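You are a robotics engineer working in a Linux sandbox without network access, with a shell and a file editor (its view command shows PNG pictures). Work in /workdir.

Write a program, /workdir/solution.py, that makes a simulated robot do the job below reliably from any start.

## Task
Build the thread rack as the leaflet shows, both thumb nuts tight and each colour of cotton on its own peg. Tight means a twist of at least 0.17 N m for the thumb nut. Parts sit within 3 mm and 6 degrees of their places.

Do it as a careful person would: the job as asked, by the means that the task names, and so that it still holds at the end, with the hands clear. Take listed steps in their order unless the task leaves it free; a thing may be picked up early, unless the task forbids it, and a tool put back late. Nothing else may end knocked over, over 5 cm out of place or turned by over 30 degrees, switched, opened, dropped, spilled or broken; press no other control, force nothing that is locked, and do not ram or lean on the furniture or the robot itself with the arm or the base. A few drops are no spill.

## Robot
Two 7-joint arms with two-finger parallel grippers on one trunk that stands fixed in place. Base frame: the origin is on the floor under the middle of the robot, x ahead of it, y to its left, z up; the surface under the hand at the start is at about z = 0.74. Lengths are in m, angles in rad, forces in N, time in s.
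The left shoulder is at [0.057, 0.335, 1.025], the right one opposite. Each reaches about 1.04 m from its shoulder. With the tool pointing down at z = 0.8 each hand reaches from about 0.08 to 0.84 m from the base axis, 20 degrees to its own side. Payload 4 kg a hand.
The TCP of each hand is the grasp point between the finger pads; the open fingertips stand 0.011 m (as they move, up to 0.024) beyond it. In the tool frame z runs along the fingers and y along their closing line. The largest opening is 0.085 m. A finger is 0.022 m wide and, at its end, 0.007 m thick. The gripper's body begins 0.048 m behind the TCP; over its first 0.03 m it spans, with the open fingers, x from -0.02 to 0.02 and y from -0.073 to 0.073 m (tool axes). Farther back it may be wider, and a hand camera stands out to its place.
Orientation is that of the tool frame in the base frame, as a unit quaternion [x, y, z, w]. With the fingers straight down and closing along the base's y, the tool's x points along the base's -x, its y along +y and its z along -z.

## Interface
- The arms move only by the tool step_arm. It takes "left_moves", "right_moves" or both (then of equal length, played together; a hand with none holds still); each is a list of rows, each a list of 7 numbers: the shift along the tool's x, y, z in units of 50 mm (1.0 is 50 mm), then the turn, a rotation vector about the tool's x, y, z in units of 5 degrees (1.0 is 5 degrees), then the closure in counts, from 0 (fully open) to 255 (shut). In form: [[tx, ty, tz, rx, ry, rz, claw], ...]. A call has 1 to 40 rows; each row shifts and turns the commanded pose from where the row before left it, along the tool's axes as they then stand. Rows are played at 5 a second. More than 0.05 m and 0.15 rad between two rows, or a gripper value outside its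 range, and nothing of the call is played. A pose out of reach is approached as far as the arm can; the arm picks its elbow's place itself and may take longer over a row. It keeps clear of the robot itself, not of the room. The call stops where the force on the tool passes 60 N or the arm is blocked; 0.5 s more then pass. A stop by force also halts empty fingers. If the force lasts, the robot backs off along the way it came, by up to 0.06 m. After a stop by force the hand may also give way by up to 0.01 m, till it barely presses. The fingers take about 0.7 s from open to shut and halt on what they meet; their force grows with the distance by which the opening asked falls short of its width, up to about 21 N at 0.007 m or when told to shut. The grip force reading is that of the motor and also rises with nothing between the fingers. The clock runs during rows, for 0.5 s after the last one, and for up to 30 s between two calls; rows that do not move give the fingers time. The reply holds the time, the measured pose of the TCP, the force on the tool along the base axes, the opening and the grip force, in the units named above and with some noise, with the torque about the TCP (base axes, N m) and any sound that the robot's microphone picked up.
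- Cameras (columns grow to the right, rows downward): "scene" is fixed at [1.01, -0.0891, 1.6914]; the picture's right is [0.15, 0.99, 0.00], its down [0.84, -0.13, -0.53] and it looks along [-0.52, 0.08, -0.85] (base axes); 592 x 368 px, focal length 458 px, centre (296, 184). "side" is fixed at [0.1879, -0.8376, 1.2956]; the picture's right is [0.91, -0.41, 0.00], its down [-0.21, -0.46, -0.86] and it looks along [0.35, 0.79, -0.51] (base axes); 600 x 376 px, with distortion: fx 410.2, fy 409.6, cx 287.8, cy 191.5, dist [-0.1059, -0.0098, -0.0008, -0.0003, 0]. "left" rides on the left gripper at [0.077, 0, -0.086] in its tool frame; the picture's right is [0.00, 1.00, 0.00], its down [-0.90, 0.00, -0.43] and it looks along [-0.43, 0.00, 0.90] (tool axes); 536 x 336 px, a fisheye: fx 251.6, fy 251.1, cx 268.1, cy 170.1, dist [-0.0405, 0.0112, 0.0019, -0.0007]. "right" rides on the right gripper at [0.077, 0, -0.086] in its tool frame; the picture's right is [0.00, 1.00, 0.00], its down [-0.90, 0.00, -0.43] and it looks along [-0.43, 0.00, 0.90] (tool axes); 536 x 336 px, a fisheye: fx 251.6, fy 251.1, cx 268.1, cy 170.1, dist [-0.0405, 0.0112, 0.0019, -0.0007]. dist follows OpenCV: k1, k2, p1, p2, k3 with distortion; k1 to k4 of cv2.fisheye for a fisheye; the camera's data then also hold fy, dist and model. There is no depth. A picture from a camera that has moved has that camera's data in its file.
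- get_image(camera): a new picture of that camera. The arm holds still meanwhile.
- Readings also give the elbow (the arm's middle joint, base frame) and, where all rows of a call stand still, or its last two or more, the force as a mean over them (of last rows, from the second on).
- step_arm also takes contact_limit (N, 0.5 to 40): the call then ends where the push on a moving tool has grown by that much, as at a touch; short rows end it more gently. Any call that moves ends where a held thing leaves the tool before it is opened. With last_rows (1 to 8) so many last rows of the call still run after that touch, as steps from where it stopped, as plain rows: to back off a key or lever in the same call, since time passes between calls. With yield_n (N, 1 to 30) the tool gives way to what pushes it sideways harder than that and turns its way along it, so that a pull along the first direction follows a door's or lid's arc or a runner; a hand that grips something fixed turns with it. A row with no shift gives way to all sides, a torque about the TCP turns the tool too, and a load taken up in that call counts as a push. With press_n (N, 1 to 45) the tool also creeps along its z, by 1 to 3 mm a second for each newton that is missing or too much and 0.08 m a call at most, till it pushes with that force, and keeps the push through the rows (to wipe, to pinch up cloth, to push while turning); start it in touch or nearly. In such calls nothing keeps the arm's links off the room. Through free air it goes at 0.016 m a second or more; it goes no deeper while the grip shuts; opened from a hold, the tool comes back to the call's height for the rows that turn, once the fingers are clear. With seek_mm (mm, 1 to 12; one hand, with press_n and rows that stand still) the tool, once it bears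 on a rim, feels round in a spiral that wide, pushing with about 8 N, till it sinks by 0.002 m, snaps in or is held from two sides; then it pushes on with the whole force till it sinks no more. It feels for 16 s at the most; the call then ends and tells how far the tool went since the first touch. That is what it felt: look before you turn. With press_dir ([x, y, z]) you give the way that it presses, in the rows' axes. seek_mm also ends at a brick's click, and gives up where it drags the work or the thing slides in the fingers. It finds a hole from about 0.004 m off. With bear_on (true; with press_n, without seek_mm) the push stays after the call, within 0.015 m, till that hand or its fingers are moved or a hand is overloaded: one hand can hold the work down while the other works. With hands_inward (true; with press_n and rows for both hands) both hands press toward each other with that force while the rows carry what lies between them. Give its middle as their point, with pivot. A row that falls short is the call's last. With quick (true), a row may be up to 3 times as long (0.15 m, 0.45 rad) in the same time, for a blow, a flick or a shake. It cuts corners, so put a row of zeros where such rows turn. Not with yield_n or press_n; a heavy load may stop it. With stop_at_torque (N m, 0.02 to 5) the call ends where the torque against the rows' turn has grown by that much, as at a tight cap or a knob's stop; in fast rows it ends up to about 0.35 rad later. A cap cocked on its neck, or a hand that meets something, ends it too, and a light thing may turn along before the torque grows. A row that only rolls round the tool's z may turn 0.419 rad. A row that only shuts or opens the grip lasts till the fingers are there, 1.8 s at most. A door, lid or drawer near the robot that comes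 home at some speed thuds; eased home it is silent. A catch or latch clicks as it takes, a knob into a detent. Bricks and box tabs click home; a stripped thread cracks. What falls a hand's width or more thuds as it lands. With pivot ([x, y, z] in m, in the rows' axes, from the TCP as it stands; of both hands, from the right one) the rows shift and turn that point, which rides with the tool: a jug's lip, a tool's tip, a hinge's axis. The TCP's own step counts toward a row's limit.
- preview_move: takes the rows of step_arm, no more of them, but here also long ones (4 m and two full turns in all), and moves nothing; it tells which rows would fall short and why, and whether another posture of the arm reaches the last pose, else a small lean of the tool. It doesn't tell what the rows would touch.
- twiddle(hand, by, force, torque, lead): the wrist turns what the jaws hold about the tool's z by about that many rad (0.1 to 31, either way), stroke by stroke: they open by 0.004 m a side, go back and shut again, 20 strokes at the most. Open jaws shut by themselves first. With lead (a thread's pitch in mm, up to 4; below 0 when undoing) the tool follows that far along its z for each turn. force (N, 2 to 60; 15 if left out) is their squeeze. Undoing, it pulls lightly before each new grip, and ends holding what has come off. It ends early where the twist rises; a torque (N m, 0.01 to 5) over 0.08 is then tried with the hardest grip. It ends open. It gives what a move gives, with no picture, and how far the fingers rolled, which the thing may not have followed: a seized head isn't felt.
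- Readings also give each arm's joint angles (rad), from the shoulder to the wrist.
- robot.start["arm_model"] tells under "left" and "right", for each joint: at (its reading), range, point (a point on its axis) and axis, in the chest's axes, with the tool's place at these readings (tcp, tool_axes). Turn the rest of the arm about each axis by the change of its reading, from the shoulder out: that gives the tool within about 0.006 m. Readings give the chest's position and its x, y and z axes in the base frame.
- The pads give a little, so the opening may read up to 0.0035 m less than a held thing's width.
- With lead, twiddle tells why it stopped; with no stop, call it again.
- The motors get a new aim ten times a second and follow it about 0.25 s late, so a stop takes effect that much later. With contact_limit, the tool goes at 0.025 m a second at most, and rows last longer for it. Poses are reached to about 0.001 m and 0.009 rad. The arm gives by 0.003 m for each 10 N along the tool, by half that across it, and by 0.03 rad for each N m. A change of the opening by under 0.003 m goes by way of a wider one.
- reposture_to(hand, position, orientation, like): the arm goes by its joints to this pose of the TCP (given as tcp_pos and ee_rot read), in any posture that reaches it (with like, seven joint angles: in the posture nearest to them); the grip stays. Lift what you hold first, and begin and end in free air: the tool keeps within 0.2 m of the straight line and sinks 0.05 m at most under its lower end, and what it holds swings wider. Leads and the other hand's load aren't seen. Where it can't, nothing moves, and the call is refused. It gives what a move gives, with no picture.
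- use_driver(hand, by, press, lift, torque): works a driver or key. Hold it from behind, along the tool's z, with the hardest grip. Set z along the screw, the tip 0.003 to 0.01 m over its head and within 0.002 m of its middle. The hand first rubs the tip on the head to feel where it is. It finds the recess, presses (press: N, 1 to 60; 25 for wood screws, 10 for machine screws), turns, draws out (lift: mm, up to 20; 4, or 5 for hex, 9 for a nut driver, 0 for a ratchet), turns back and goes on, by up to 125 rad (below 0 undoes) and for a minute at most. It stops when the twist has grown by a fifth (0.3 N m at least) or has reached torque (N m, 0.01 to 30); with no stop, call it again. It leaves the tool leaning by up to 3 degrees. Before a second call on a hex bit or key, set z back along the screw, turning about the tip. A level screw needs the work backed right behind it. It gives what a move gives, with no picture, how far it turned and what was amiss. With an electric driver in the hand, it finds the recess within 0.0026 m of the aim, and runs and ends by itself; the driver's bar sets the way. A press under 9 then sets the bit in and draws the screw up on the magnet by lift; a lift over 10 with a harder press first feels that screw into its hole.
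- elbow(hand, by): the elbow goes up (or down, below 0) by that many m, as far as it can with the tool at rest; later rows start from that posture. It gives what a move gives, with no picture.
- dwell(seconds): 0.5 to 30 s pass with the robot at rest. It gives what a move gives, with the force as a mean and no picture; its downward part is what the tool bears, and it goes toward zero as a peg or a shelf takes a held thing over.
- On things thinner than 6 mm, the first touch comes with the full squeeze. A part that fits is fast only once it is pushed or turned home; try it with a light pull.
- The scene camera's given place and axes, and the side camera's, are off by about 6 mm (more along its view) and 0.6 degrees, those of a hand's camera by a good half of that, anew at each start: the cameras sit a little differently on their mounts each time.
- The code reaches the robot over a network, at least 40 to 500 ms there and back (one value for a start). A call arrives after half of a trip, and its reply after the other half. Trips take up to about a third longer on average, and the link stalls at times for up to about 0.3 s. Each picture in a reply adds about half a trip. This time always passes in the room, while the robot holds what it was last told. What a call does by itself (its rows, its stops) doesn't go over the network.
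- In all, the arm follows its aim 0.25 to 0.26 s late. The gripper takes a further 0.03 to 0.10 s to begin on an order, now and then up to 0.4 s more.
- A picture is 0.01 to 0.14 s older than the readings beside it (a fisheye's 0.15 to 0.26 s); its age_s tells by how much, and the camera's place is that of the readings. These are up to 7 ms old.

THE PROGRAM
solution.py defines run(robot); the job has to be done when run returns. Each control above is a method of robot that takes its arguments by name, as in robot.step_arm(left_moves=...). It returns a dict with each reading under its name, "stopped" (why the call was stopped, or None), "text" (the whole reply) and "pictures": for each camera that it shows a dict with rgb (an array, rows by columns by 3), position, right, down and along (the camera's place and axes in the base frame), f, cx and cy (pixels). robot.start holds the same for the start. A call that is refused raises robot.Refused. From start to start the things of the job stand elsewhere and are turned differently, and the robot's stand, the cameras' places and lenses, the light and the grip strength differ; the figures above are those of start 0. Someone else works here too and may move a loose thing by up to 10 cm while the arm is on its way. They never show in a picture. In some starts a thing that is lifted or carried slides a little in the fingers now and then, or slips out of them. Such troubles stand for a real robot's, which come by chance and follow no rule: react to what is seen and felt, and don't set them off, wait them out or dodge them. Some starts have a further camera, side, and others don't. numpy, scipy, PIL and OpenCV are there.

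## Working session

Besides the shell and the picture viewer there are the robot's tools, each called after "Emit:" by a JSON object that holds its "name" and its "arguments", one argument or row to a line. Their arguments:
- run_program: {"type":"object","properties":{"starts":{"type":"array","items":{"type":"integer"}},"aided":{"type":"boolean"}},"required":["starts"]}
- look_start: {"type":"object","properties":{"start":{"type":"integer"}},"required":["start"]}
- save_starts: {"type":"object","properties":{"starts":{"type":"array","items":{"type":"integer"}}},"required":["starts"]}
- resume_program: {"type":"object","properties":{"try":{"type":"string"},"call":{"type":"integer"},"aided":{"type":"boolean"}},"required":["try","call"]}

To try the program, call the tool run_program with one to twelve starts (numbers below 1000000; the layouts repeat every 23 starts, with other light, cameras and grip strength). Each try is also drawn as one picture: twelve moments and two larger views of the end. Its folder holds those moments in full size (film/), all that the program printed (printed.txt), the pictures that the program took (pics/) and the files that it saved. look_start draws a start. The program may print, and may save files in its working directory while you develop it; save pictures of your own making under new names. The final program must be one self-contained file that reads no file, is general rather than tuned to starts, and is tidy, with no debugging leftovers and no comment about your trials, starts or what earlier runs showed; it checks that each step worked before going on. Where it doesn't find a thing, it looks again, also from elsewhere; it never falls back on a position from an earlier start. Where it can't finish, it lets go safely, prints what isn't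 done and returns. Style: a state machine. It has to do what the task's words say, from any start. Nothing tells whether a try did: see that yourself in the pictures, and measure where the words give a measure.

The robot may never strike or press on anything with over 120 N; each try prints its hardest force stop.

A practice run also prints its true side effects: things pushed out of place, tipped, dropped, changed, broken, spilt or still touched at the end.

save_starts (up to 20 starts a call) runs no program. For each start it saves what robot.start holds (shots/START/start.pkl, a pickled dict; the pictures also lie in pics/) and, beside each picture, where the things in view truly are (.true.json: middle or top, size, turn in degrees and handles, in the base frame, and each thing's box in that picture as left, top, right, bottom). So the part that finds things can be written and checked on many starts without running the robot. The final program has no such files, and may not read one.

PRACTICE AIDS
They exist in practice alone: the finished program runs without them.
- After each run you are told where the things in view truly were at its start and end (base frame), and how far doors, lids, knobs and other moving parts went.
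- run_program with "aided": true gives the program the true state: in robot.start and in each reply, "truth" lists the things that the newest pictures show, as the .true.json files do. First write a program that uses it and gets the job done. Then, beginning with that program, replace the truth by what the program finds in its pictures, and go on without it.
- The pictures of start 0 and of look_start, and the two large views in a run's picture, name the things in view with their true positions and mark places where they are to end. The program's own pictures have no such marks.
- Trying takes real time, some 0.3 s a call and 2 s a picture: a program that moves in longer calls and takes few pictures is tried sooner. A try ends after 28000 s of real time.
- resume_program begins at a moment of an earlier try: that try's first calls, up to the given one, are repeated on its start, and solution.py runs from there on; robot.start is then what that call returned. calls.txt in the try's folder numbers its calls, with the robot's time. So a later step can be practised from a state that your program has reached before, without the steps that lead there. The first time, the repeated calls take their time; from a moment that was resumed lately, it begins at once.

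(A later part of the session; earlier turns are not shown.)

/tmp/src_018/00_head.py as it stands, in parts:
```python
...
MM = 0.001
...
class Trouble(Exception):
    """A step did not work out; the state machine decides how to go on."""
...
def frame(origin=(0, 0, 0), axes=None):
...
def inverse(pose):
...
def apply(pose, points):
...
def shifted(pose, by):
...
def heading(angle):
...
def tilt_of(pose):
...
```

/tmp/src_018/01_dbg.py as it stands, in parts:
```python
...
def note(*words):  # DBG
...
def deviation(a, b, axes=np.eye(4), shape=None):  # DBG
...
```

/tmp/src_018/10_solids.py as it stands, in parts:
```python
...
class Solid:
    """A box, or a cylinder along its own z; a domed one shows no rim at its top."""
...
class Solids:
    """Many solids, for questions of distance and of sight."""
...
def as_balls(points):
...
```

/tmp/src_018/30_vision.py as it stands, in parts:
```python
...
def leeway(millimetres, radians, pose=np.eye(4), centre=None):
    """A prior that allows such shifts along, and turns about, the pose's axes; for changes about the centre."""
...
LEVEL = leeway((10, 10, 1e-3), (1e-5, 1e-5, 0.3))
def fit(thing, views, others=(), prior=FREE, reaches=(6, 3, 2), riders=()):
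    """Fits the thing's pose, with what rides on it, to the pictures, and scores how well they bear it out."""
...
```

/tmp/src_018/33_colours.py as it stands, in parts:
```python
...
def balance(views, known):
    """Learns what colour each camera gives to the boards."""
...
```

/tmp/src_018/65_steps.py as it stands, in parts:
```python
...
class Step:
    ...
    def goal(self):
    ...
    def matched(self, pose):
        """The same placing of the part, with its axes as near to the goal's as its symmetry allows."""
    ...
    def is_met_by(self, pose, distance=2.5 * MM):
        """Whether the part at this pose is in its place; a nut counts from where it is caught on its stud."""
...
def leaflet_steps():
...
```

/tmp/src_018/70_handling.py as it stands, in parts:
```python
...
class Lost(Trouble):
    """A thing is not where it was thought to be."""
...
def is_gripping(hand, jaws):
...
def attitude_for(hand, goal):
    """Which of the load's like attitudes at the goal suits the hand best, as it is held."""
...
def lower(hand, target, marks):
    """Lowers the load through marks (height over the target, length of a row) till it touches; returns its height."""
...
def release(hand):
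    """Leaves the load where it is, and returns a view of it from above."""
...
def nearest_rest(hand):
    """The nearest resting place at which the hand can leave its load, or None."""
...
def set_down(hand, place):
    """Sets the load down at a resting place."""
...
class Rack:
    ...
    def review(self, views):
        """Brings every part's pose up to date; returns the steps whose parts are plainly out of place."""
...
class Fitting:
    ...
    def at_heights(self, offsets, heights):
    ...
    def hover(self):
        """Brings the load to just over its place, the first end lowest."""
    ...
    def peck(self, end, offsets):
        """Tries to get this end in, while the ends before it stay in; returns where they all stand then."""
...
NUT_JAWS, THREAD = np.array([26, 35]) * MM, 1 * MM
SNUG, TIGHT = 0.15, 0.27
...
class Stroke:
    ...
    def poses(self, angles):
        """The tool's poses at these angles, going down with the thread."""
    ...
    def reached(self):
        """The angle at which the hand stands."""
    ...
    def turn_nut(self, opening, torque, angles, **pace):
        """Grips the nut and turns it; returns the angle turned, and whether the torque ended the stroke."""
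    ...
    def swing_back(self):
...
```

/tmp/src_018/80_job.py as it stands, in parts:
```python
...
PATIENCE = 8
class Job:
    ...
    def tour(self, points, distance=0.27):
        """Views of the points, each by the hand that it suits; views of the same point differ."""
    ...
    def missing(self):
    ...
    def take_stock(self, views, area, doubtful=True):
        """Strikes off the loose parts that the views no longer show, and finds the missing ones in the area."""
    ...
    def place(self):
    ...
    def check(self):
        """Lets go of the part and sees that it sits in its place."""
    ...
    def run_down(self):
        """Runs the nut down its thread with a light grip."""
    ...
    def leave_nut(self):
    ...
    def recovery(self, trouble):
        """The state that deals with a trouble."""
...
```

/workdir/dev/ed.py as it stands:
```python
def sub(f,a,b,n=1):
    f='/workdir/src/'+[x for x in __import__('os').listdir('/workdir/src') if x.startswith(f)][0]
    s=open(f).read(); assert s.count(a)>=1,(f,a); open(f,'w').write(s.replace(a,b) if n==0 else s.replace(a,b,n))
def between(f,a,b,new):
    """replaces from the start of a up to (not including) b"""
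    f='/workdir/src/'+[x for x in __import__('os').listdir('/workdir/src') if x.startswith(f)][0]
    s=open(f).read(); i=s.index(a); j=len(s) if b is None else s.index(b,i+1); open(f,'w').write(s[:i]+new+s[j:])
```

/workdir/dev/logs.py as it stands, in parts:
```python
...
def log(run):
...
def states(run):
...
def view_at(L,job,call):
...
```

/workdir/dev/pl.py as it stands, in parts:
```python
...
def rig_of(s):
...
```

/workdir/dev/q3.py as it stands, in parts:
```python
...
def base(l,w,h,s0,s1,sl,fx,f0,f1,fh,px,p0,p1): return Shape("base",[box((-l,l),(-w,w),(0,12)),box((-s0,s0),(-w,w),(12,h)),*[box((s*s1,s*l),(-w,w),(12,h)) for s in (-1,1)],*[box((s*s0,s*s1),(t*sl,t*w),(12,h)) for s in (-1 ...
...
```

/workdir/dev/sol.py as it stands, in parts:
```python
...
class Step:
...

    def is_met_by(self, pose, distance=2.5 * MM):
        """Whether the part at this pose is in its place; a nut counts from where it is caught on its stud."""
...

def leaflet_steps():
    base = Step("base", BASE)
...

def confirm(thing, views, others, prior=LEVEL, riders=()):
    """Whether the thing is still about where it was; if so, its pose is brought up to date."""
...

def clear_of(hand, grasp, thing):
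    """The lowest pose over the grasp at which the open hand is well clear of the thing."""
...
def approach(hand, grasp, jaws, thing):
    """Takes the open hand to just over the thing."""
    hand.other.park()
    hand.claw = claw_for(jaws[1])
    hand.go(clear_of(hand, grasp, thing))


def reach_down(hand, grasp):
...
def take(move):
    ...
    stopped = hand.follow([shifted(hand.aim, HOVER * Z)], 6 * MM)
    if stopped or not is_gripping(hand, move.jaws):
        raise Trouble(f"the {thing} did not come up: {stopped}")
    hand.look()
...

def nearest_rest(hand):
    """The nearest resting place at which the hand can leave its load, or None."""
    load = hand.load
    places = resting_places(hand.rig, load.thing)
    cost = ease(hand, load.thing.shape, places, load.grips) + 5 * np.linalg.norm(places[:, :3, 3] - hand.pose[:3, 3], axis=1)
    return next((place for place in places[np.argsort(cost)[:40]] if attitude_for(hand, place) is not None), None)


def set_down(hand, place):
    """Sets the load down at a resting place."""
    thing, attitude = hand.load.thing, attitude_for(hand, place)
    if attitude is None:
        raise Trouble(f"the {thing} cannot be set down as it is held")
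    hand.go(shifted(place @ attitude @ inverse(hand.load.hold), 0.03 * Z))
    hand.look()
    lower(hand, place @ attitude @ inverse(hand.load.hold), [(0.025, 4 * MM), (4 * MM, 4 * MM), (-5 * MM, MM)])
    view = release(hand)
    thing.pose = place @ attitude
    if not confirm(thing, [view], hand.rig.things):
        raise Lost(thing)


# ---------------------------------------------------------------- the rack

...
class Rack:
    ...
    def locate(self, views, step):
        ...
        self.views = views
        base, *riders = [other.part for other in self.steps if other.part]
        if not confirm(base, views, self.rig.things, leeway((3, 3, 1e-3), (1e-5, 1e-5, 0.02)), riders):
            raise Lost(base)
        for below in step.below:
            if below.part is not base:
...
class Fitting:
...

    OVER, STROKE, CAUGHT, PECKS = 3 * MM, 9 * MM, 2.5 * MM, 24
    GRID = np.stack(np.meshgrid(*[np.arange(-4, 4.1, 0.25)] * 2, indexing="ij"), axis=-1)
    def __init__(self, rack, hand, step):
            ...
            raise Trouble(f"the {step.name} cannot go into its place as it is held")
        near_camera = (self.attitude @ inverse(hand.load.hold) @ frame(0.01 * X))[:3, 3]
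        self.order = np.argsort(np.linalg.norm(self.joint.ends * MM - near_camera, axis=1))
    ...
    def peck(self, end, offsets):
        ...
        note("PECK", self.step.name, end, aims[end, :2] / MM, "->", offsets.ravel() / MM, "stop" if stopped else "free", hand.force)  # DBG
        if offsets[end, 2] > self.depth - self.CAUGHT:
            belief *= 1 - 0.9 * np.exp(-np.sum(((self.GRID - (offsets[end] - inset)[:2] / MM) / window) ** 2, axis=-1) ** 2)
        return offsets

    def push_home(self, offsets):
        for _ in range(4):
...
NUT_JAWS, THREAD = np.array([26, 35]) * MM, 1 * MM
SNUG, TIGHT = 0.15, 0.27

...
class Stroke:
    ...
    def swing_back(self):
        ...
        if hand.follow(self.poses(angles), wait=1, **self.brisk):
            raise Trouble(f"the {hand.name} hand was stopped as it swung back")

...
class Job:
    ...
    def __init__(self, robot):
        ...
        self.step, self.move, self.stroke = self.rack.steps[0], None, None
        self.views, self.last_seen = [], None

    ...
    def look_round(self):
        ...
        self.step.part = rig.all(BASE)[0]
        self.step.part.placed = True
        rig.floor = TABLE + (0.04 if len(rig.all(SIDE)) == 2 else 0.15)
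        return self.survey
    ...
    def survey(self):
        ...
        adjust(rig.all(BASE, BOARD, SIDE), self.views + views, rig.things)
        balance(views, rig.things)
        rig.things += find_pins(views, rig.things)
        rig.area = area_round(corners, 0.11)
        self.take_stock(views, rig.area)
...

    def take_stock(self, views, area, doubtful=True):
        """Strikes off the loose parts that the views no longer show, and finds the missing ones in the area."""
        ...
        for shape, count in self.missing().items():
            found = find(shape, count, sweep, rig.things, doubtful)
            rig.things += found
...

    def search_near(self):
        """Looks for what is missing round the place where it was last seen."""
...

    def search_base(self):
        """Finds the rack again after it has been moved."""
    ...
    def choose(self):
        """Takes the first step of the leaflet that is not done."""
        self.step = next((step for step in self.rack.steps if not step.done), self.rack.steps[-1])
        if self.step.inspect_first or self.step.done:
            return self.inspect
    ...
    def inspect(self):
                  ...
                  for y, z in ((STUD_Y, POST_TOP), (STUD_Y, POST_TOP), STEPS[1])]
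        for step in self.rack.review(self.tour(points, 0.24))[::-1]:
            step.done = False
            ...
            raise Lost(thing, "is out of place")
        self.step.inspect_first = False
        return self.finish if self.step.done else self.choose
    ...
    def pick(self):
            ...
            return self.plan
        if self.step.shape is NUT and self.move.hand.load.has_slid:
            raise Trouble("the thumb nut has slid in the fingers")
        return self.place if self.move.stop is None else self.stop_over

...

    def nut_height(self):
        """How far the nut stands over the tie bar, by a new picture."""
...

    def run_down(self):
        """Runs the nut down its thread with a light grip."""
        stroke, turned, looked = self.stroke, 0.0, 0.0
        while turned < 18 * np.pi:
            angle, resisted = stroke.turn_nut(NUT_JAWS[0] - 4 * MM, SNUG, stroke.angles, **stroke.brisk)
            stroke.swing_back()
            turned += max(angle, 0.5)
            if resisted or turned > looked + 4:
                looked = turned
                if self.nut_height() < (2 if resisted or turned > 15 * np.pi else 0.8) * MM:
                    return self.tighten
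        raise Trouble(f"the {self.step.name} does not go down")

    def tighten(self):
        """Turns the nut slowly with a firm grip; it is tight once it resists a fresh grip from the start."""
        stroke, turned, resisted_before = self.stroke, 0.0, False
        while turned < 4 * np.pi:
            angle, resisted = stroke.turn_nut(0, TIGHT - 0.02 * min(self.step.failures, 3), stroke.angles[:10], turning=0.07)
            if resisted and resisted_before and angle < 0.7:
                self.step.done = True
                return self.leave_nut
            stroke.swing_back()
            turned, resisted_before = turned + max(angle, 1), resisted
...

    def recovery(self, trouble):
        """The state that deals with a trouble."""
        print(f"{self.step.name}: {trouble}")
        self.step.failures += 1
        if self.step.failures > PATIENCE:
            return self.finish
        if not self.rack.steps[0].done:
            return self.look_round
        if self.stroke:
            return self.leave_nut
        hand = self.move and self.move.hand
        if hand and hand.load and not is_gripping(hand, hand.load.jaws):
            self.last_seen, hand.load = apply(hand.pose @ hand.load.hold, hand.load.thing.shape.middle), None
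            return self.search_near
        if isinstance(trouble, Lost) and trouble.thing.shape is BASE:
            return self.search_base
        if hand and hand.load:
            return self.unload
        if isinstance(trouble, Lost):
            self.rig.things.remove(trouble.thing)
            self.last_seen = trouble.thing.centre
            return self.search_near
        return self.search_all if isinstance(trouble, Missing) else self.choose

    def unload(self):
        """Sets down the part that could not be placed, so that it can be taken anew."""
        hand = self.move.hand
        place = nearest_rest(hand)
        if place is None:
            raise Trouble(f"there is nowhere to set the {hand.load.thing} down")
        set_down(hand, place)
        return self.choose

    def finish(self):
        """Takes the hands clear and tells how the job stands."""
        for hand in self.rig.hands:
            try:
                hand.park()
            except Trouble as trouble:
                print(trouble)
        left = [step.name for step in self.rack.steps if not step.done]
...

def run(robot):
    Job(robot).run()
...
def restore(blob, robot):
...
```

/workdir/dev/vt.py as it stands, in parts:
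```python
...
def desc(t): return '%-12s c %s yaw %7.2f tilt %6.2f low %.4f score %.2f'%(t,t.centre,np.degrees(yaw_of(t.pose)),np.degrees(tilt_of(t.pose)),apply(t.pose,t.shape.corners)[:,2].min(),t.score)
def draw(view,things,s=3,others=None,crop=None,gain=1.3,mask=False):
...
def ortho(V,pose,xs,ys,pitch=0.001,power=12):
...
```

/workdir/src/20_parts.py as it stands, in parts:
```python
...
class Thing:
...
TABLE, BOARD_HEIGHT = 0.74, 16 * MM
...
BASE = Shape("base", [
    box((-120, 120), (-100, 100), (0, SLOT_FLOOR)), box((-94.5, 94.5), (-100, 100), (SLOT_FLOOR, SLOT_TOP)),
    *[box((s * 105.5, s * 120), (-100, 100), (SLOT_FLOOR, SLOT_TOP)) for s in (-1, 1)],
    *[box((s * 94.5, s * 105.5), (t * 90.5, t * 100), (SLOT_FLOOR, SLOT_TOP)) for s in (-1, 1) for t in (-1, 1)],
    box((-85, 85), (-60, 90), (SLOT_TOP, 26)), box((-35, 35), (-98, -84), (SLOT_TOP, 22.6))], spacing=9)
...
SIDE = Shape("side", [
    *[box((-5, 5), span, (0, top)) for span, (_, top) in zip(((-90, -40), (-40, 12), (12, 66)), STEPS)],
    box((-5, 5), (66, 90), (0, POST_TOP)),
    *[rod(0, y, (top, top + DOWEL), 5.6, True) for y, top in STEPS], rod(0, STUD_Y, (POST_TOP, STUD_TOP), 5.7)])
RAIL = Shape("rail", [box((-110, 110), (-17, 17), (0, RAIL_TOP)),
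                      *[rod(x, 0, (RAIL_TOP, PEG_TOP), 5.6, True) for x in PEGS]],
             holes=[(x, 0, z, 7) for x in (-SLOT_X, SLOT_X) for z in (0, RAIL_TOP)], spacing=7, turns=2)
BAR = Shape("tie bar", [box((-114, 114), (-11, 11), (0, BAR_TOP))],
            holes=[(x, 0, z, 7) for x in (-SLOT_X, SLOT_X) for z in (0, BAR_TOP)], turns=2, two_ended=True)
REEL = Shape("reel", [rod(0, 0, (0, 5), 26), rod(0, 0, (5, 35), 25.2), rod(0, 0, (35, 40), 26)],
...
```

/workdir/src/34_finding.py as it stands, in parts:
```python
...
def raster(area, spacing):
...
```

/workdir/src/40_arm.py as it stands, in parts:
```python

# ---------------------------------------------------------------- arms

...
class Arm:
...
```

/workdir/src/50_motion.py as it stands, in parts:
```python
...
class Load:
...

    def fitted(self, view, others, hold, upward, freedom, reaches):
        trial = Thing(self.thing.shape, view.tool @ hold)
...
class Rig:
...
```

```bash
cd /workdir && cat > dev/e2.py <<'E'
from ed import *
between('70','def confirm(','def clear_of','''STILL = leeway((1, 1, 1e-3), (1e-5, 1e-5, 0.015))


def confirm(thing, views, others):
    """Whether a loose thing is still about where it was; if so, its pose is brought up to date."""
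    others = [other for other in others if other is not thing]
    still = fit(Thing(thing.shape, thing.pose), views, others, STILL, (3, 2))
    moved = fit(Thing(thing.shape, thing.pose), views, others, LEVEL)
    seen = moved if moved.score > still.score + 0.06 else still
    note("confirm", thing, still.score, moved.score, seen.seen, deviation(thing.pose, seen.pose, shape=thing.shape))  # DBG
    thing.seen = seen.seen
    if seen.score >= 0.28:
        thing.pose = seen.pose
    return seen.score >= 0.28


''')
sub('70','''    hand.other.park()
    hand.claw = claw_for(jaws[1])
''','''    hand.other.park()
    if hand.is_twisted:
        hand.start_afresh()
    hand.rig.attempt, hand.claw = [(hand, grasp)], claw_for(jaws[1])
''')
sub('70','''    if stopped or not is_gripping(hand, move.jaws):
        raise Trouble(f"the {thing} did not come up: {stopped}")''','''    if stopped not in (None, SHORT) or not is_gripping(hand, move.jaws):
        raise Trouble(f"the {thing} did not come up")''')
between('70','def nearest_rest','def set_down','''def nearest_rest(hand):
    """The nearest resting place at which the hand can leave its load, or else the place that it came from."""
    load = hand.load
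    places = resting_places(hand.rig, load.thing)
    cost = ease(hand, load.thing.shape, places, load.grips) + 5 * np.linalg.norm(places[:, :3, 3] - hand.pose[:3, 3], axis=1)
    return next((place for place in places[np.argsort(cost)[:40]] if attitude_for(hand, place) is not None), load.origin)


''')
between('70','def set_down','# ----------','''def set_down(hand, place):
    """Sets the load down at a resting place."""
    thing, attitude = hand.load.thing, attitude_for(hand, place)
    pose = place if attitude is None else place @ attitude
    hand.rig.attempt = [(hand, pose @ inverse(hand.load.hold))]
    hand.go(hand.raised((pose @ inverse(hand.load.hold))[None], 0.04)[0])
    hand.look()
    lower(hand, pose @ inverse(hand.load.hold), [(0.03, 4 * MM), (4 * MM, 4 * MM), (-8 * MM, MM)])
    view = release(hand)
    thing.pose = pose
    if not confirm(thing, [view], hand.rig.things):
        raise Lost(thing)


''')
between('70','        base, *riders = [other.part','        for below in step.below','''        base, *riders = parts = [other.part for other in self.steps if other.part]
        before = [part.pose for part in parts]
        fit(base, views, self.rig.things, leeway((3, 3, 1e-3), (1e-5, 1e-5, 0.02)), riders=riders)
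        note("locate", base.score, base.seen, deviation(before[0], base.pose, shape=BASE))  # DBG
        if base.score < 0.28:
            for part, pose in zip(parts, before):
                part.pose = pose
            raise Lost(base)
''')
sub('70','''        near_camera = (self''','''        hand.rig.attempt = [(hand, step.goal @ self.attitude @ inverse(hand.load.hold))]
        near_camera = (self''')
sub('70','''        if offsets[end, 2] > self.depth - self.CAUGHT:
            belief''','''        if self.outside(offsets)[end]:
            belief''')
between('70','    def push_home','# ----------','''    def outside(self, offsets):
        """Which ends are not in: one that is barely below its rim counts only if it is near its place."""
        sunk, astray = self.depth - offsets[:, 2], np.abs(offsets[:, :2]) / MM > np.array(self.joint.windows[:len(offsets)]) + 1.2
        return (sunk < self.CAUGHT) | (sunk < 1.7 * self.CAUGHT) & astray.any(axis=1)

    def push(self, offsets):
        """Pushes the load straight down to its seat; returns where its ends stand then."""
        self.hand.follow([self.at_heights(offsets, height) for height in (min(offsets[:, 2].min(), 3 * MM), -1.5 * MM)],
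                         np.array([3 * MM, MM]), contact_limit=8)
        offsets = self.look()
        note("HOME", self.step.name, offsets.ravel() / MM, self.hand.force)  # DBG
        return offsets

    def feel_thread(self, offsets):
        """Lowers a nut till it rests on the start of its thread."""
        stopped = self.hand.follow([self.at_heights(offsets, MM)], 0.8 * MM, contact_limit=4)
        height = self.step.misses(self.hand.pose @ self.hand.load.hold)[0, 2]
        note("THREAD", bool(stopped), height / MM, self.hand.force)  # DBG
        if not stopped or height < 3 * MM:
            raise Trouble(f"the {self.step.name} is not on its stud")

    def run(self):
        offsets = self.hover()
        for _ in range(self.PECKS * len(self.ends)):
            if self.outside(offsets).any():
                offsets = self.peck(np.argmax(self.outside(offsets)), offsets)
            elif self.step.shape is NUT:
                return self.feel_thread(offsets)
            elif offsets[:, 2].max() > 2 * MM:
                offsets = self.push(offsets)
            else:
                return None
        raise Trouble(f"the {self.step.name} did not go into its place")


''')
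sub('70','3 * MM, 9 * MM, 2.5 * MM, 24','3 * MM, 9 * MM, 2.5 * MM, 12')
sub('70','''SNUG, TIGHT = 0.15, 0.27''','''SNUG, TIGHT, FREE_TURNS = 0.15, 0.27, 6''')
sub('70','''            raise Trouble(f"the {hand.name} hand was stopped as it swung back")''','''            raise Trouble(f"the {hand.name} hand could not swing back")''')
# ---- steps
between('65','    def is_met_by','def leaflet_steps','''    def is_met_by(self, pose):
        """Whether the part at this pose is in its place; a nut counts from where it is caught on its stud."""
        misses, distance = self.misses(pose), 2.5 * MM
        if self.shape is NUT:
            misses[:, 2] -= np.clip(misses[:, 2], 0, 6 * MM)
            distance += 1.5 * MM
        return np.linalg.norm(misses, axis=1).max() < distance and tilt_of(self.matched(pose)) < 0.1


''')
# ---- job
sub('80','self.views, self.last_seen = [], None','self.views, self.sought, self.amiss = [], None, []')
sub('80','''        balance(views, rig.things)
''','''        balance(views, rig.things)
        mark_slots(rig.things)
''')
sub('80','def take_stock(self, views, area, doubtful=True):','def take_stock(self, views, area, guesses=(), doubtful=True):')
sub('80','found = find(shape, count, sweep, rig.things, doubtful)','found = find(shape, count, sweep, rig.things, [guess for guess in guesses if guess.shape is shape], doubtful)')
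between('80','    def search_near','    def search_base','''    def lookout(self, points):
        """Views of the points, taken from high enough to clear a side whose place is not known."""
        self.rig.floor = TABLE + 0.17 * (SIDE in self.missing() or self.sought.shape is SIDE)
        try:
            return self.tour(points)
        finally:
            self.rig.floor = TABLE

    def search_near(self):
        """Looks for a thing round the place where it was last seen."""
        rig, sought = self.rig, self.sought
        centre = np.r_[sought.centre[:2], TABLE + 0.02]
        around = [centre + 0.07 * heading(self.step.failures + 2 * np.pi * index / 5) for index in range(5)]
        self.views = self.lookout([sought.centre] * 2 + around)
        rig.things = [thing for thing in rig.things if thing is not sought]
        self.take_stock(self.views, Solid(frame(centre), np.array([0.2, 0.2, 0.1])), round_about(sought), doubtful=False)
        return self.search_all if self.missing() else self.choose

    def search_all(self):
        """Looks for what is missing all over the table, from other places each time."""
        area = self.rig.area
        points = raster(Solid(area.pose, area.half - 0.06), 0.17) + 0.04 * heading(2.4 * self.step.failures)
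        self.take_stock(self.views + self.lookout(points), Solid(area.pose, area.half + 0.1), round_about(self.sought))
        self.views = []
        return self.choose

''')
sub('80','''        self.step.part.placed = True
''','''        self.step.part.placed, self.sought = True, self.step.part
''')
sub('80','''        self.step = next((step for step in self.rack.steps if not step.done), self.rack.steps[-1])
''','''        if self.step.done:
            self.rig.shunned = []
        self.step = next((step for step in self.rack.steps if not step.done), self.rack.steps[-1])
''')
between('80','        for step in self.rack.review(','        self.step.inspect_first = False','''        self.amiss = self.rack.review(self.tour(points, 0.24))
        for step in self.amiss[::-1]:
            if step.shape is not NUT and not any(other.part and step in other.below for other in steps):
                thing, self.step = step.part, step
                step.done, step.part, thing.placed = False, None, False
                raise Lost(thing, "is out of place")
        for step in steps[-2:]:
            if step.done and step.misses(step.part.pose)[0, 2] > 3 * MM:
                step.done, self.step = False, step
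                raise Trouble(f"the {step.name} stands too high")
''')
sub('80','''        if self.step.shape is NUT and self.move.hand.load.has_slid:
            raise Trouble("the thumb nut has slid in the fingers")
''','')
between('80','    def nut_height','    def tighten','''    def run_down(self):
        """Runs the nut down the free part of its thread with a light grip."""
        stroke, turned, resisted_before = self.stroke, 0.0, False
        while turned < 2 * np.pi * FREE_TURNS:
            angle, resisted = stroke.turn_nut(NUT_JAWS[0] - 4 * MM, SNUG, stroke.angles, **stroke.brisk)
            stroke.swing_back()
            if resisted and resisted_before:
                break
            turned, resisted_before = turned + max(angle, 0.5), resisted
        return self.tighten

''')
sub('80','''        while turned < 4 * np.pi:
''','''        while turned < 8 * np.pi:
''')
sub('80','''                self.step.done = True
                return self.leave_nut
''','''                for _ in range(2):  # DBG
                    stroke.hand.follow(stroke.poses([stroke.reached() - 0.1]), turning=0.04, rest=0)  # DBG
                    readings = [stroke.hand.reading("torque")[2]] + [stroke.hand.rig.call("dwell", seconds=0.5)[stroke.hand.name + "_torque"][2] for _ in range(3)]  # DBG
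                    note("PROOF", np.array(readings) * 100, np.degrees(stroke.angles[0] - stroke.reached()), stroke.hand.reading("grip_force"))  # DBG
                self.step.done = True
                return self.leave_nut
''')
between('80','    def recovery','def run(robot)','''    def recovery(self, trouble):
        """The state that deals with a trouble."""
        print(f"{self.step.name}: {trouble}")
        note("TROUBLE", trouble)  # DBG
        rig, hand = self.rig, self.move and self.move.hand
        rig.shunned, rig.attempt = rig.shunned + rig.attempt, []
        self.step.failures += 1
        if self.step.failures > PATIENCE:
            return self.finish
        if not self.rack.steps[0].done:
            return self.look_round
        if self.stroke:
            return self.leave_nut
        if hand and hand.load and not is_gripping(hand, hand.load.jaws):
            self.sought, hand.load = hand.load.below(hand.pose), None
            return self.search_near
        if isinstance(trouble, Lost) and trouble.thing.shape is BASE:
            return self.search_base
        if hand and hand.load:
            return self.unload
        if isinstance(trouble, Lost):
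            self.sought = trouble.thing
            return self.search_near
        return self.search_all if isinstance(trouble, Missing) else self.choose

    def unload(self):
        """Sets down the part that could not be placed, so that it can be taken anew."""
        set_down(self.move.hand, nearest_rest(self.move.hand))
        return self.choose

    def finish(self):
        """Lets go, takes the hands clear and tells how the job stands."""
        for hand in sorted(self.rig.hands, key=lambda hand: hand.is_parked):
            try:
                if self.stroke:
                    self.leave_nut()
                if hand.load and is_gripping(hand, hand.load.jaws):
                    self.unload()
            except Trouble as trouble:
                print(trouble)
            try:
                hand.park()
            except Trouble as trouble:
                print(trouble)
        left = [step.name for step in self.rack.steps if not step.done or step in self.amiss]
        print("Not done, or not in place: " + ", ".join(left) if left else "The rack is built and both thumb nuts are tight.")
        return None


''')
sub('50','''    def fitted(self, view''','''    def below(self, tool):
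        """Where the thing would be if it had fallen from the tool at this pose, as high as it was taken from."""
        pose = tool @ self.hold
        if np.linalg.norm((pose - self.origin)[:2, 3]) < 0.02:
            return Thing(self.thing.shape, self.origin)
        return Thing(self.thing.shape, shifted(pose, (self.origin - pose)[2, 3] * Z))

    def fitted(self, view''')
E
cd dev && python3 e2.py && cd .. && python3 build.py --log --nosol && cd dev && timeout 580 python3 pl.py 018_start9 018_start16 018_start22 018_start4 018_start10 018_start5 2>&1 | cut -c1-700 | head
```

```text
018_start9 61s left side l 7.0 p60 j24 (3s) | right side r 7.3 p75 j33 (5s) via[0.48 0.01 0.74] t0 | right side r 2.0 p30 j24 | bottom rail r 5.7 p45 j43 (2s) | middle rail r 7.6 p47 j24 | top rail r 7.9 p30 j24 | grey reel NONE | brown reel NONE | stroke l 255deg p0 c5 | right thumb nut r 5.6 p30 j35 | stroke l 75deg p30 c13
018_start16 33s left side r 10.3 p75 j34 | right side r 11.2 p85 j35 (4s) via[0.59 0.04 0.74] t0 | right side r 2.1 p45 j24 | middle rail l 7.0 p45 j43 | top rail l 38.7 p45 j43 (2s) via[ 0.87 -0.13  0.76] t0 | top rail r 35.5 p30 j43 (3s) via[ 0.87 -0.13  0.76] t0 | top rail r 35.5 p30 j43 (3s) via[ 0.87 -0.13  0.76] t0 | top rail r 35.5 p30 j43 (3s) via[ 0.87 -0.13  0.76] t0 | stroke l 255deg p0 c5 | right thumb nut l 5.3 p45 j35 | stroke l 60deg p30 c15
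018_start22 40s left side l 5.1 p60 j24 | right side r 10.2 p75 j35 (5s) via[0.46 0.12 0.76] t0 | right side r 1.9 p30 j24 | middle rail r 6.2 p45 j43 | top rail r 7.9 p44 j24 | tie bar l 5.3 p15 j31 | stroke l 270deg p0 c5 | right thumb nut l 5.2 p45 j35 (4s) | stroke r 45deg p75 c17
018_start4 61s left side l 8.6 p60 j24 | right side r 10.4 p75 j35 (3s) via[0.49 0.14 0.76] t0 | right side r 1.9 p30 j24 | top rail r 8.1 p45 j43 | tie bar l 6.3 p30 j31 | left thumb nut l 5.1 p30 j35 (9s) | stroke l 135deg p15 c8 | right thumb nut r 12.1 p13 j35 (22s) via[ 0.6  -0.18  0.75] t90 | right thumb nut r 5.2 p0 j35 | stroke r 60deg p30 c15
018_start10 19s top rail r 8.4 p36 j24 | stroke r 255deg p0 c5 | right thumb nut NONE | stroke r 270deg p0 c5
018_start5 59s middle rail l 6.1 p45 j43 | top rail l 8.3 p45 j43 | tie bar l 5.3 p15 j31 | stroke l 285deg p0 c5 | right thumb nut NONE | stroke l 75deg p30 c13
```

```bash
cd /workdir
cd dev && cat > b10.py <<'E'
from pl import *
def upto(s,name):
    rig=rig_of(s); S=leaflet_steps(); S[0].part=rig.all(BASE)[0]
    for st in S[1:]:
        things=[t for t in rig.all(st.shape) if not t.placed and t.colour==st.colour]
        if st.name==name: return rig,st,things
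        if st.shape in (RAIL,SIDE,NUT):
            m=cheapest(carry(h,t,t.pose,st.goal,grips_of(t.shape)) for t in things for h in rig.hands); t=m.thing if m else things[0]
        else: t=things[0]
        t.pose=st.goal; t.placed=True; st.part=t
def why(s,name):
    rig,st,things=upto(s,name)
    for t in things:
        print(s,desc(t),'goal',st.goal[:3,3].round(3))
        print('   near',[(str(o),round(Solids(o.solids).distance(as_balls(apply(t.pose,t.shape.edges[:,:3]))).min()/MM)) for o in rig.things if o is not t and Solids(o.solids).distance(as_balls(apply(t.pose,t.shape.edges[:,:3]))).min()<.03])
        for h in rig.hands:
            for p in (t.pose,st.goal):
                o=Options(h,t,p,grips_of(t.shape)); r,c=agree(o,count=150); print('   ',h.name,'reach',np.isfinite(o.awkward).any(1).sum(),'free',len(r),c[:1].round(1),sorted(set(np.round(np.degrees(np.pi-np.arccos(o.grips.poses[r,2,2]))).astype(int).tolist())))
if __name__=='__main__':
  for a in sys.argv[1:]: why(*a.split(':'))
E
timeout 500 python3 b10.py "018_start9:grey reel" "018_start9:brown reel" "018_start16:top rail" "018_start10:right thumb nut" "018_start5:right thumb nut" | cut -c1-200 | head -40
```

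```text
018_start9 grey reel    c [0.905 0.156 0.767] yaw  128.52 tilt  50.14 low 0.7442 score 0.60 goal [0.672 0.103 0.85 ]
   near [('leaflet', 0), ('brown reel', 11)]
    left reach 276 free 0 [] []
    left reach 348 free 150 [1.2] [0, 15, 30, 45, 60, 75, 105, 120]
    right reach 224 free 0 [] []
    right reach 324 free 150 [1.7] [15, 30, 45, 60, 75, 90, 105, 120]
018_start9 brown reel   c [0.9272 0.1265 0.7687] yaw  135.30 tilt  47.31 low 0.7457 score 0.56 goal [0.702 0.071 0.85 ]
   near [('leaflet', 0)]
    left reach 234 free 0 [] []
    left reach 348 free 150 [1.2] [0, 15, 30, 45, 60, 75, 105, 120]
    right reach 200 free 0 [] []
    right reach 324 free 150 [1.7] [15, 30, 45, 60, 75, 90, 105, 120]
018_start16 rail         c [ 0.9236 -0.1208  0.775 ] yaw  -51.27 tilt   0.00 low 0.7560 score 0.82 goal [0.733 0.145 0.838]
   near [('board', 0)]
    left reach 190 free 10 [5.8] [45, 60]
    left reach 698 free 150 [1.2] [0, 15, 30, 45]
    right reach 0 free 0 [] []
    right reach 4 free 4 [6.9] [30]
018_start5 thumb nut    c [0.5709 0.4727 0.7487] yaw -180.00 tilt 180.00 low 0.7400 score 0.67 goal [0.817 0.076 0.922]
   near [('board', 30)]
    left reach 582 free 80 [4.2] [120, 135, 150, 165, 180]
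    left reach 616 free 150 [3.] [30, 45, 60, 75, 90]
    right reach 298 free 5 [9.2] [135]
    right reach 506 free 150 [3.9] [45, 60, 75, 90, 105]
```

```bash
cd /workdir && grep -h "found\|== survey" runs/018_start10/notes.txt | grep -v "found re\|found rail" | cut -c1-200; for s in 2 4 5 9 11 13 14 15 16 20 22; do grep -h -m1 "found thumb" runs/018_start$s/notes.txt | cut -c17-; done; cd dev; cat > b11.py <<'E'
from q16 import *
from logs import *
run='018_start9'; L=log(run); job=sol.restore([x for x in states(run) if x[1]=='choose'][0][3],None); c1=[x for x in states(run) if x[1]=='choose'][0][0]
V=[view_at(L,job,c) for c in range(c1+1) if L[c][0]=='get_image']; p=np.array([.915,.14,.765])
ims=[draw(v,[t for t in job.rig.things if t.shape in(LEAFLET,)],3,crop=(p,60)) for v in views_on(p,V,4)]
run='018_start10'; L=log(run); job=sol.restore([x for x in states(run) if x[1]=='choose'][0][3],None); c1=[x for x in states(run) if x[1]=='choose'][0][0]
V=[view_at(L,job,c) for c in range(c1+1) if L[c][0]=='get_image']
A=job.rig.area; im=ortho(V,frame(A.pose[:3,3]*[1,1,0]+[0,0,.752],A.pose[:3,:3]),(-A.half[0],A.half[0]),(-A.half[1],A.half[1]),0.0008); print(A.half,im.shape,[desc(t) for t in job.rig.all(NUT)])
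top=np.hstack(ims); im=cv2.resize(im,(top.shape[1],im.shape[0]*top.shape[1]//im.shape[1])); cv2.imwrite('/workdir/v/a.png',np.vstack([top,im]))
E
python3 b11.py | head
```

```text
  56.3 c26 p10 == survey base cpu 7
 198.8 c107 p50 found tie bar 1 [(0.83, [550, -95, 761], 0)]
 198.8 c107 p50 found thumb nut 2 [(0.61, [663, -433, 748], 0)]
found thumb nut 2 [(0.63, [463, 409, 763], 2), (0.61, [443, 207, 764], 0)]
found thumb nut 2 [(0.51, [537, -13, 755], 132), (0.43, [793, 79, 748], 0)]
found thumb nut 2 [(0.67, [570, 472, 748], 179), (0.63, [520, 328, 764], 0)]
found thumb nut 2 [(0.52, [417, 88, 764], 0), (0.48, [338, 331, 748], 0)]
found thumb nut 2 [(0.65, [479, 348, 764], 0), (0.6, [350, 297, 748], 179)]
found thumb nut 2 [(0.72, [477, 321, 764], 0), (0.59, [446, 16, 764], 0)]
found thumb nut 2 [(0.51, [587, 383, 764], 0), (0.47, [387, 457, 748], 0)]
found thumb nut 2 [(0.7, [401, 128, 764], 0), (0.54, [511, -16, 748], 11)]
found thumb nut 2 [(0.71, [630, 302, 764], 0), (0.66, [563, 242, 764], 0)]
found thumb nut 2 [(0.58, [373, 133, 748], 0), (0.5, [545, 511, 748], 0)]
found thumb nut 2 [(0.63, [437, 218, 764], 0), (0.51, [791, 136, 748], 0)]
[0.5106 0.2705 0.1   ] (677, 1277, 3) ['thumb nut    c [ 0.6637 -0.4334  0.7487] yaw   88.64 tilt   0.00 low 0.7400 score 0.61']
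```

View /workdir/v/a.png

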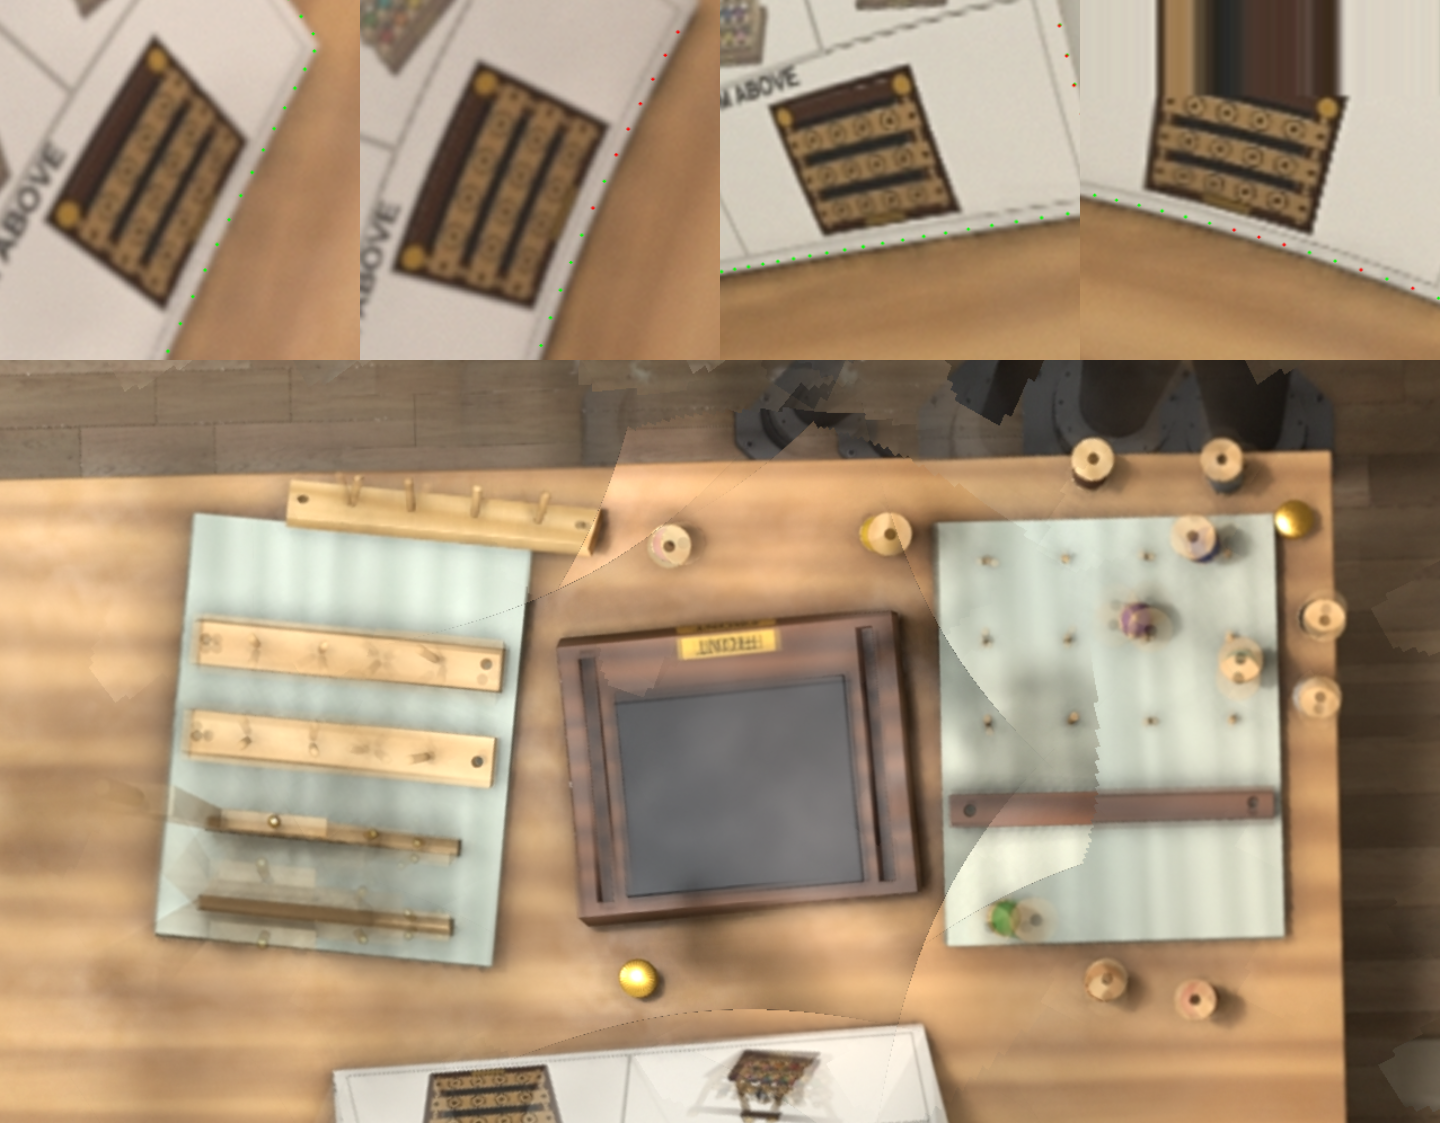

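```bash
cd /workdir
cat src/33_colours.py | sed -n 8,69p; cd dev; cat > fe.py <<'E'
# finder evaluation on logged surveys: fe.py RUN...
from q16 import *
from logs import *
import pickle,os
sol.note=lambda *a:None
def survey_of(run):
    p='/workdir/dev/cache/sv_%s.pkl'%run
    s=[x for x in states(run) if x[1]=='choose'][0]; c0=[x for x in states(run) if x[1]=='survey'][-1][0]; job=sol.restore(s[3],None)
    if not os.path.exists(p):
        L=[]
        with open(glob.glob(f'/workdir/runs/{run}/log.pkl')[0],'rb') as f:
            for _ in range(s[0]+1): L.append(pickle.load(f))
        pickle.dump(L,open(p,'wb'))
    L=pickle.load(open(p,'rb')); V=[view_at(L,job,c) for c in range(c0,s[0]+1) if L[c][0]=='get_image']
    T={}
    for x in L:
        for t in x[2].get('truth') or []:
            if 'reel' in t['name'] or 'bar' in t['name']: T[t['name']]=t
    return job,V,T
def report(run,things,T):
    out=[]
    for n,t in T.items():
        c=np.array(t['centre']); m=min((x for x in things if x.shape in(REEL,BAR)),key=lambda x:np.linalg.norm(x.centre-c)); d=np.linalg.norm(m.centre-c)
        if d>.003: out.append('MISS %s %s t%s d%.0f'%(n.split()[0],c,t.get('tilt'),d/MM))
        elif m.shape is REEL and m.colour!=n.split()[0]: out.append('COL %s as %s'%(n.split()[0],m.colour))
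    for x in things:
        if x.shape in (REEL,BAR) and T and min(np.linalg.norm(x.centre-t['centre']) for t in T.values())>.003: out.append('FALSE %s %s %.2f'%(x,x.centre.round(3),x.score))
    print(run,len(T),'nuts',[(round(x.score,2),int(np.degrees(tilt_of(x.pose)))) for x in things if x.shape is NUT],'rails',[round(x.score,2) for x in things if x.shape is RAIL],'minreel %.2f'%min(x.score for x in things if x.shape is REEL),out,flush=True)
if __name__=='__main__':
  for run in sys.argv[1:]:
    if run.startswith('--'): continue
    job,V,T=survey_of(run); t0=time.time()
    if '--redo' in sys.argv:
        job.rig.things=[t for t in job.rig.things if t.shape not in (REEL,NUT,RAIL,BAR)]; mark_slots(job.rig.things); job.take_stock(V,job.rig.area); print('%.0fs'%(time.time()-t0),end=' ')
    report(run,job.rig.things,T)
E
python3 fe.py $(cd ../runs; ls -d 018_* 017_start{0,1,3,7}) 2>&1 | cut -c1-330 | head -20
```

```text
    "black": (-1.0, 0.1, 0.0), "green": (-0.6, -0.53, -0.66), "teal": (-0.32, -0.86, 0.05),
    "blue": (-0.52, -0.23, 0.6), "purple": (-0.46, 0.51, 0.68), "red": (-0.67, 1.1, 0.04),
    "orange": (-0.36, 0.68, -0.72), "yellow": (-0.22, 0.24, -1.22), "pink": (0.03, 0.56, 0.21)}
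WOOD, BRASS = (-0.1, 0.23, -0.24), (-0.45, 0.3, -0.72)
AROUND = np.array([heading(angle) for angle in np.arange(16) * np.pi / 8])
COTTON_SURFACE = np.vstack([np.c_[12.6 * MM * AROUND + height * MM * Z, AROUND] for height in (13, 20, 27)])
FLANGE_SURFACE = np.vstack([np.c_[8.5 * MM * AROUND + (20 + 20 * end) * MM * Z, np.tile(end * Z, (16, 1))]
                            for end in (-1, 1)])
NUT_SURFACE = np.vstack([np.c_[7 * MM * AROUND + NUT_HEAD[1] * MM * Z, np.tile(Z, (16, 1))],
                         np.c_[10.5 * MM * AROUND + NUT_HEAD[0] * MM * Z, np.tile(-Z, (16, 1))],
                         np.c_[13 * MM * AROUND + 12 * MM * Z, AROUND]])
BOARD_SURFACE = np.array([[x * MM, y * MM, BOARD_HEIGHT, *Z] for x in range(-140, 141, 20) for y in range(-110, 111, 20)])


def colours_of(thing, surface, view, others):
    """The colours (logarithms) of those surface points that face the camera, as if they all faced up."""
    points, normals = apply(thing.pose, surface[:, :3]), surface[:, 3:] @ thing.pose[:3, :3].T
    facing = np.sum(unit(view.pose[:3, 3] - points) * normals, axis=1) > 0.25
    facing[facing] = view.shows(points[facing], hiders_of(thing, others))
    if not facing.any():
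        return np.zeros((0, 3))
    return np.log(view.sample(view.project(points[facing])[None])[0] + 8.0) + 0.55 * (1 - normals[facing, 2:])


def balance(views, known):
    """Learns what colour each camera gives to the boards."""
    for camera in {view.camera for view in views}:
        camera.board = np.median(np.vstack([colours_of(board, BOARD_SURFACE, view, known) for board in known for view in views
                                            if board.shape is BOARD and view.camera is camera]), axis=0)


def tone(thing, surface, views, others):
    """The tone of a surface, or None where it is not seen."""
    colours = np.vstack([colours_of(thing, surface, view, others) - view.camera.board for view in views])
    if len(colours) < 6:
        return None
    red, green, blue = np.median(colours, axis=0)
    return np.array([(red + green + blue) / 3, red - green, blue - green])


def unlike(one, other):
    return np.linalg.norm((np.array(one) - other) / [0.3, 0.12, 0.12])


def looks_right(thing, views, others):
    """Whether the colours suit a reel or a nut; the larger parts are told by their edges alone."""
    if thing.shape is NUT:
        seen = tone(thing, NUT_SURFACE, views, others)
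        return seen is not None and unlike(seen, BRASS) < 2.6
    if thing.shape is REEL:
        flange, cotton = (tone(thing, surface, views, others) for surface in (FLANGE_SURFACE, COTTON_SURFACE))
        return (flange is None or unlike(flange, WOOD) < 3.5) and (flange is not None or cotton is not None) \
            and (cotton is None or min(unlike(cotton, colour) for colour in COTTONS.values()) < 3.5)
    return True


def name_colours(reels, names, views, others):
    """Gives each reel one of the names, so that they suit best as a whole."""
    tones = [tone(reel, COTTON_SURFACE, views_on(reel.centre, views, 14), others) for reel in reels]
    cost = [[9.0 if seen is None else unlike(seen, COTTONS[name]) ** 2 for name in names] for seen in tones]
    for reel, name in zip(*linear_sum_assignment(np.reshape(cost, (len(reels), len(names))))):
        reels[reel].colour = names[name]
017_start0 13 nuts [(0.49, 0), (0.37, 3)] rails [0.86, 0.85, 0.82] minreel 0.52 []
017_start1 13 nuts [(0.61, 0), (0.6, 0)] rails [0.82, 0.75, 0.72] minreel 0.53 []
017_start3 13 nuts [(0.64, 0), (0.59, 3)] rails [0.86, 0.81, 0.76] minreel 0.55 []
017_start7 13 nuts [(0.59, 0), (0.59, 0)] rails [0.87, 0.86, 0.82] minreel 0.59 []
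018_start10 13 nuts [(0.61, 0)] rails [0.86, 0.84, 0.66] minreel 0.59 []
018_start11 13 nuts [(0.65, 0), (0.6, 179)] rails [0.84, 0.84, 0.82] minreel 0.61 []
018_start13 13 nuts [(0.72, 0), (0.59, 0)] rails [0.81, 0.78, 0.77] minreel 0.56 []
018_start14 13 nuts [(0.51, 0), (0.47, 0)] rails [0.79, 0.75, 0.75] minreel 0.48 []
018_start15 13 nuts [(0.7, 0), (0.54, 11)] rails [0.83, 0.8, 0.8] minreel 0.57 []
018_start16 13 nuts [(0.71, 0), (0.66, 0)] rails [0.82, 0.82, 0.81] minreel 0.58 []
018_start2 13 nuts [(0.63, 2), (0.61, 0)] rails [0.82, 0.81, 0.75] minreel 0.59 []
018_start20 13 nuts [(0.58, 0), (0.5, 0)] rails [0.77, 0.77, 0.7] minreel 0.55 []
018_start22 13 nuts [(0.63, 0), (0.51, 0)] rails [0.8, 0.79, 0.74] minreel 0.56 []
018_start4 13 nuts [(0.51, 132), (0.43, 0)] rails [0.75, 0.72, 0.71] minreel 0.57 []
018_start5 13 nuts [(0.67, 179), (0.63, 0)] rails [0.8, 0.78, 0.77] minreel 0.57 []
018_start9 13 nuts [(0.52, 0), (0.48, 0)] rails [0.77, 0.75, 0.63] minreel 0.49 ['COL orange as yellow', 'MISS yellow [0.534 0.431 0.753] t90 d124', 'MISS grey [0.47  0.489 0.753] t90 d204', 'COL brown as orange', 'FALSE grey reel [0.905 0.156 0.767] 0.60', 'FALSE brown reel [0.927 0.126 0.769] 0.56']
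```

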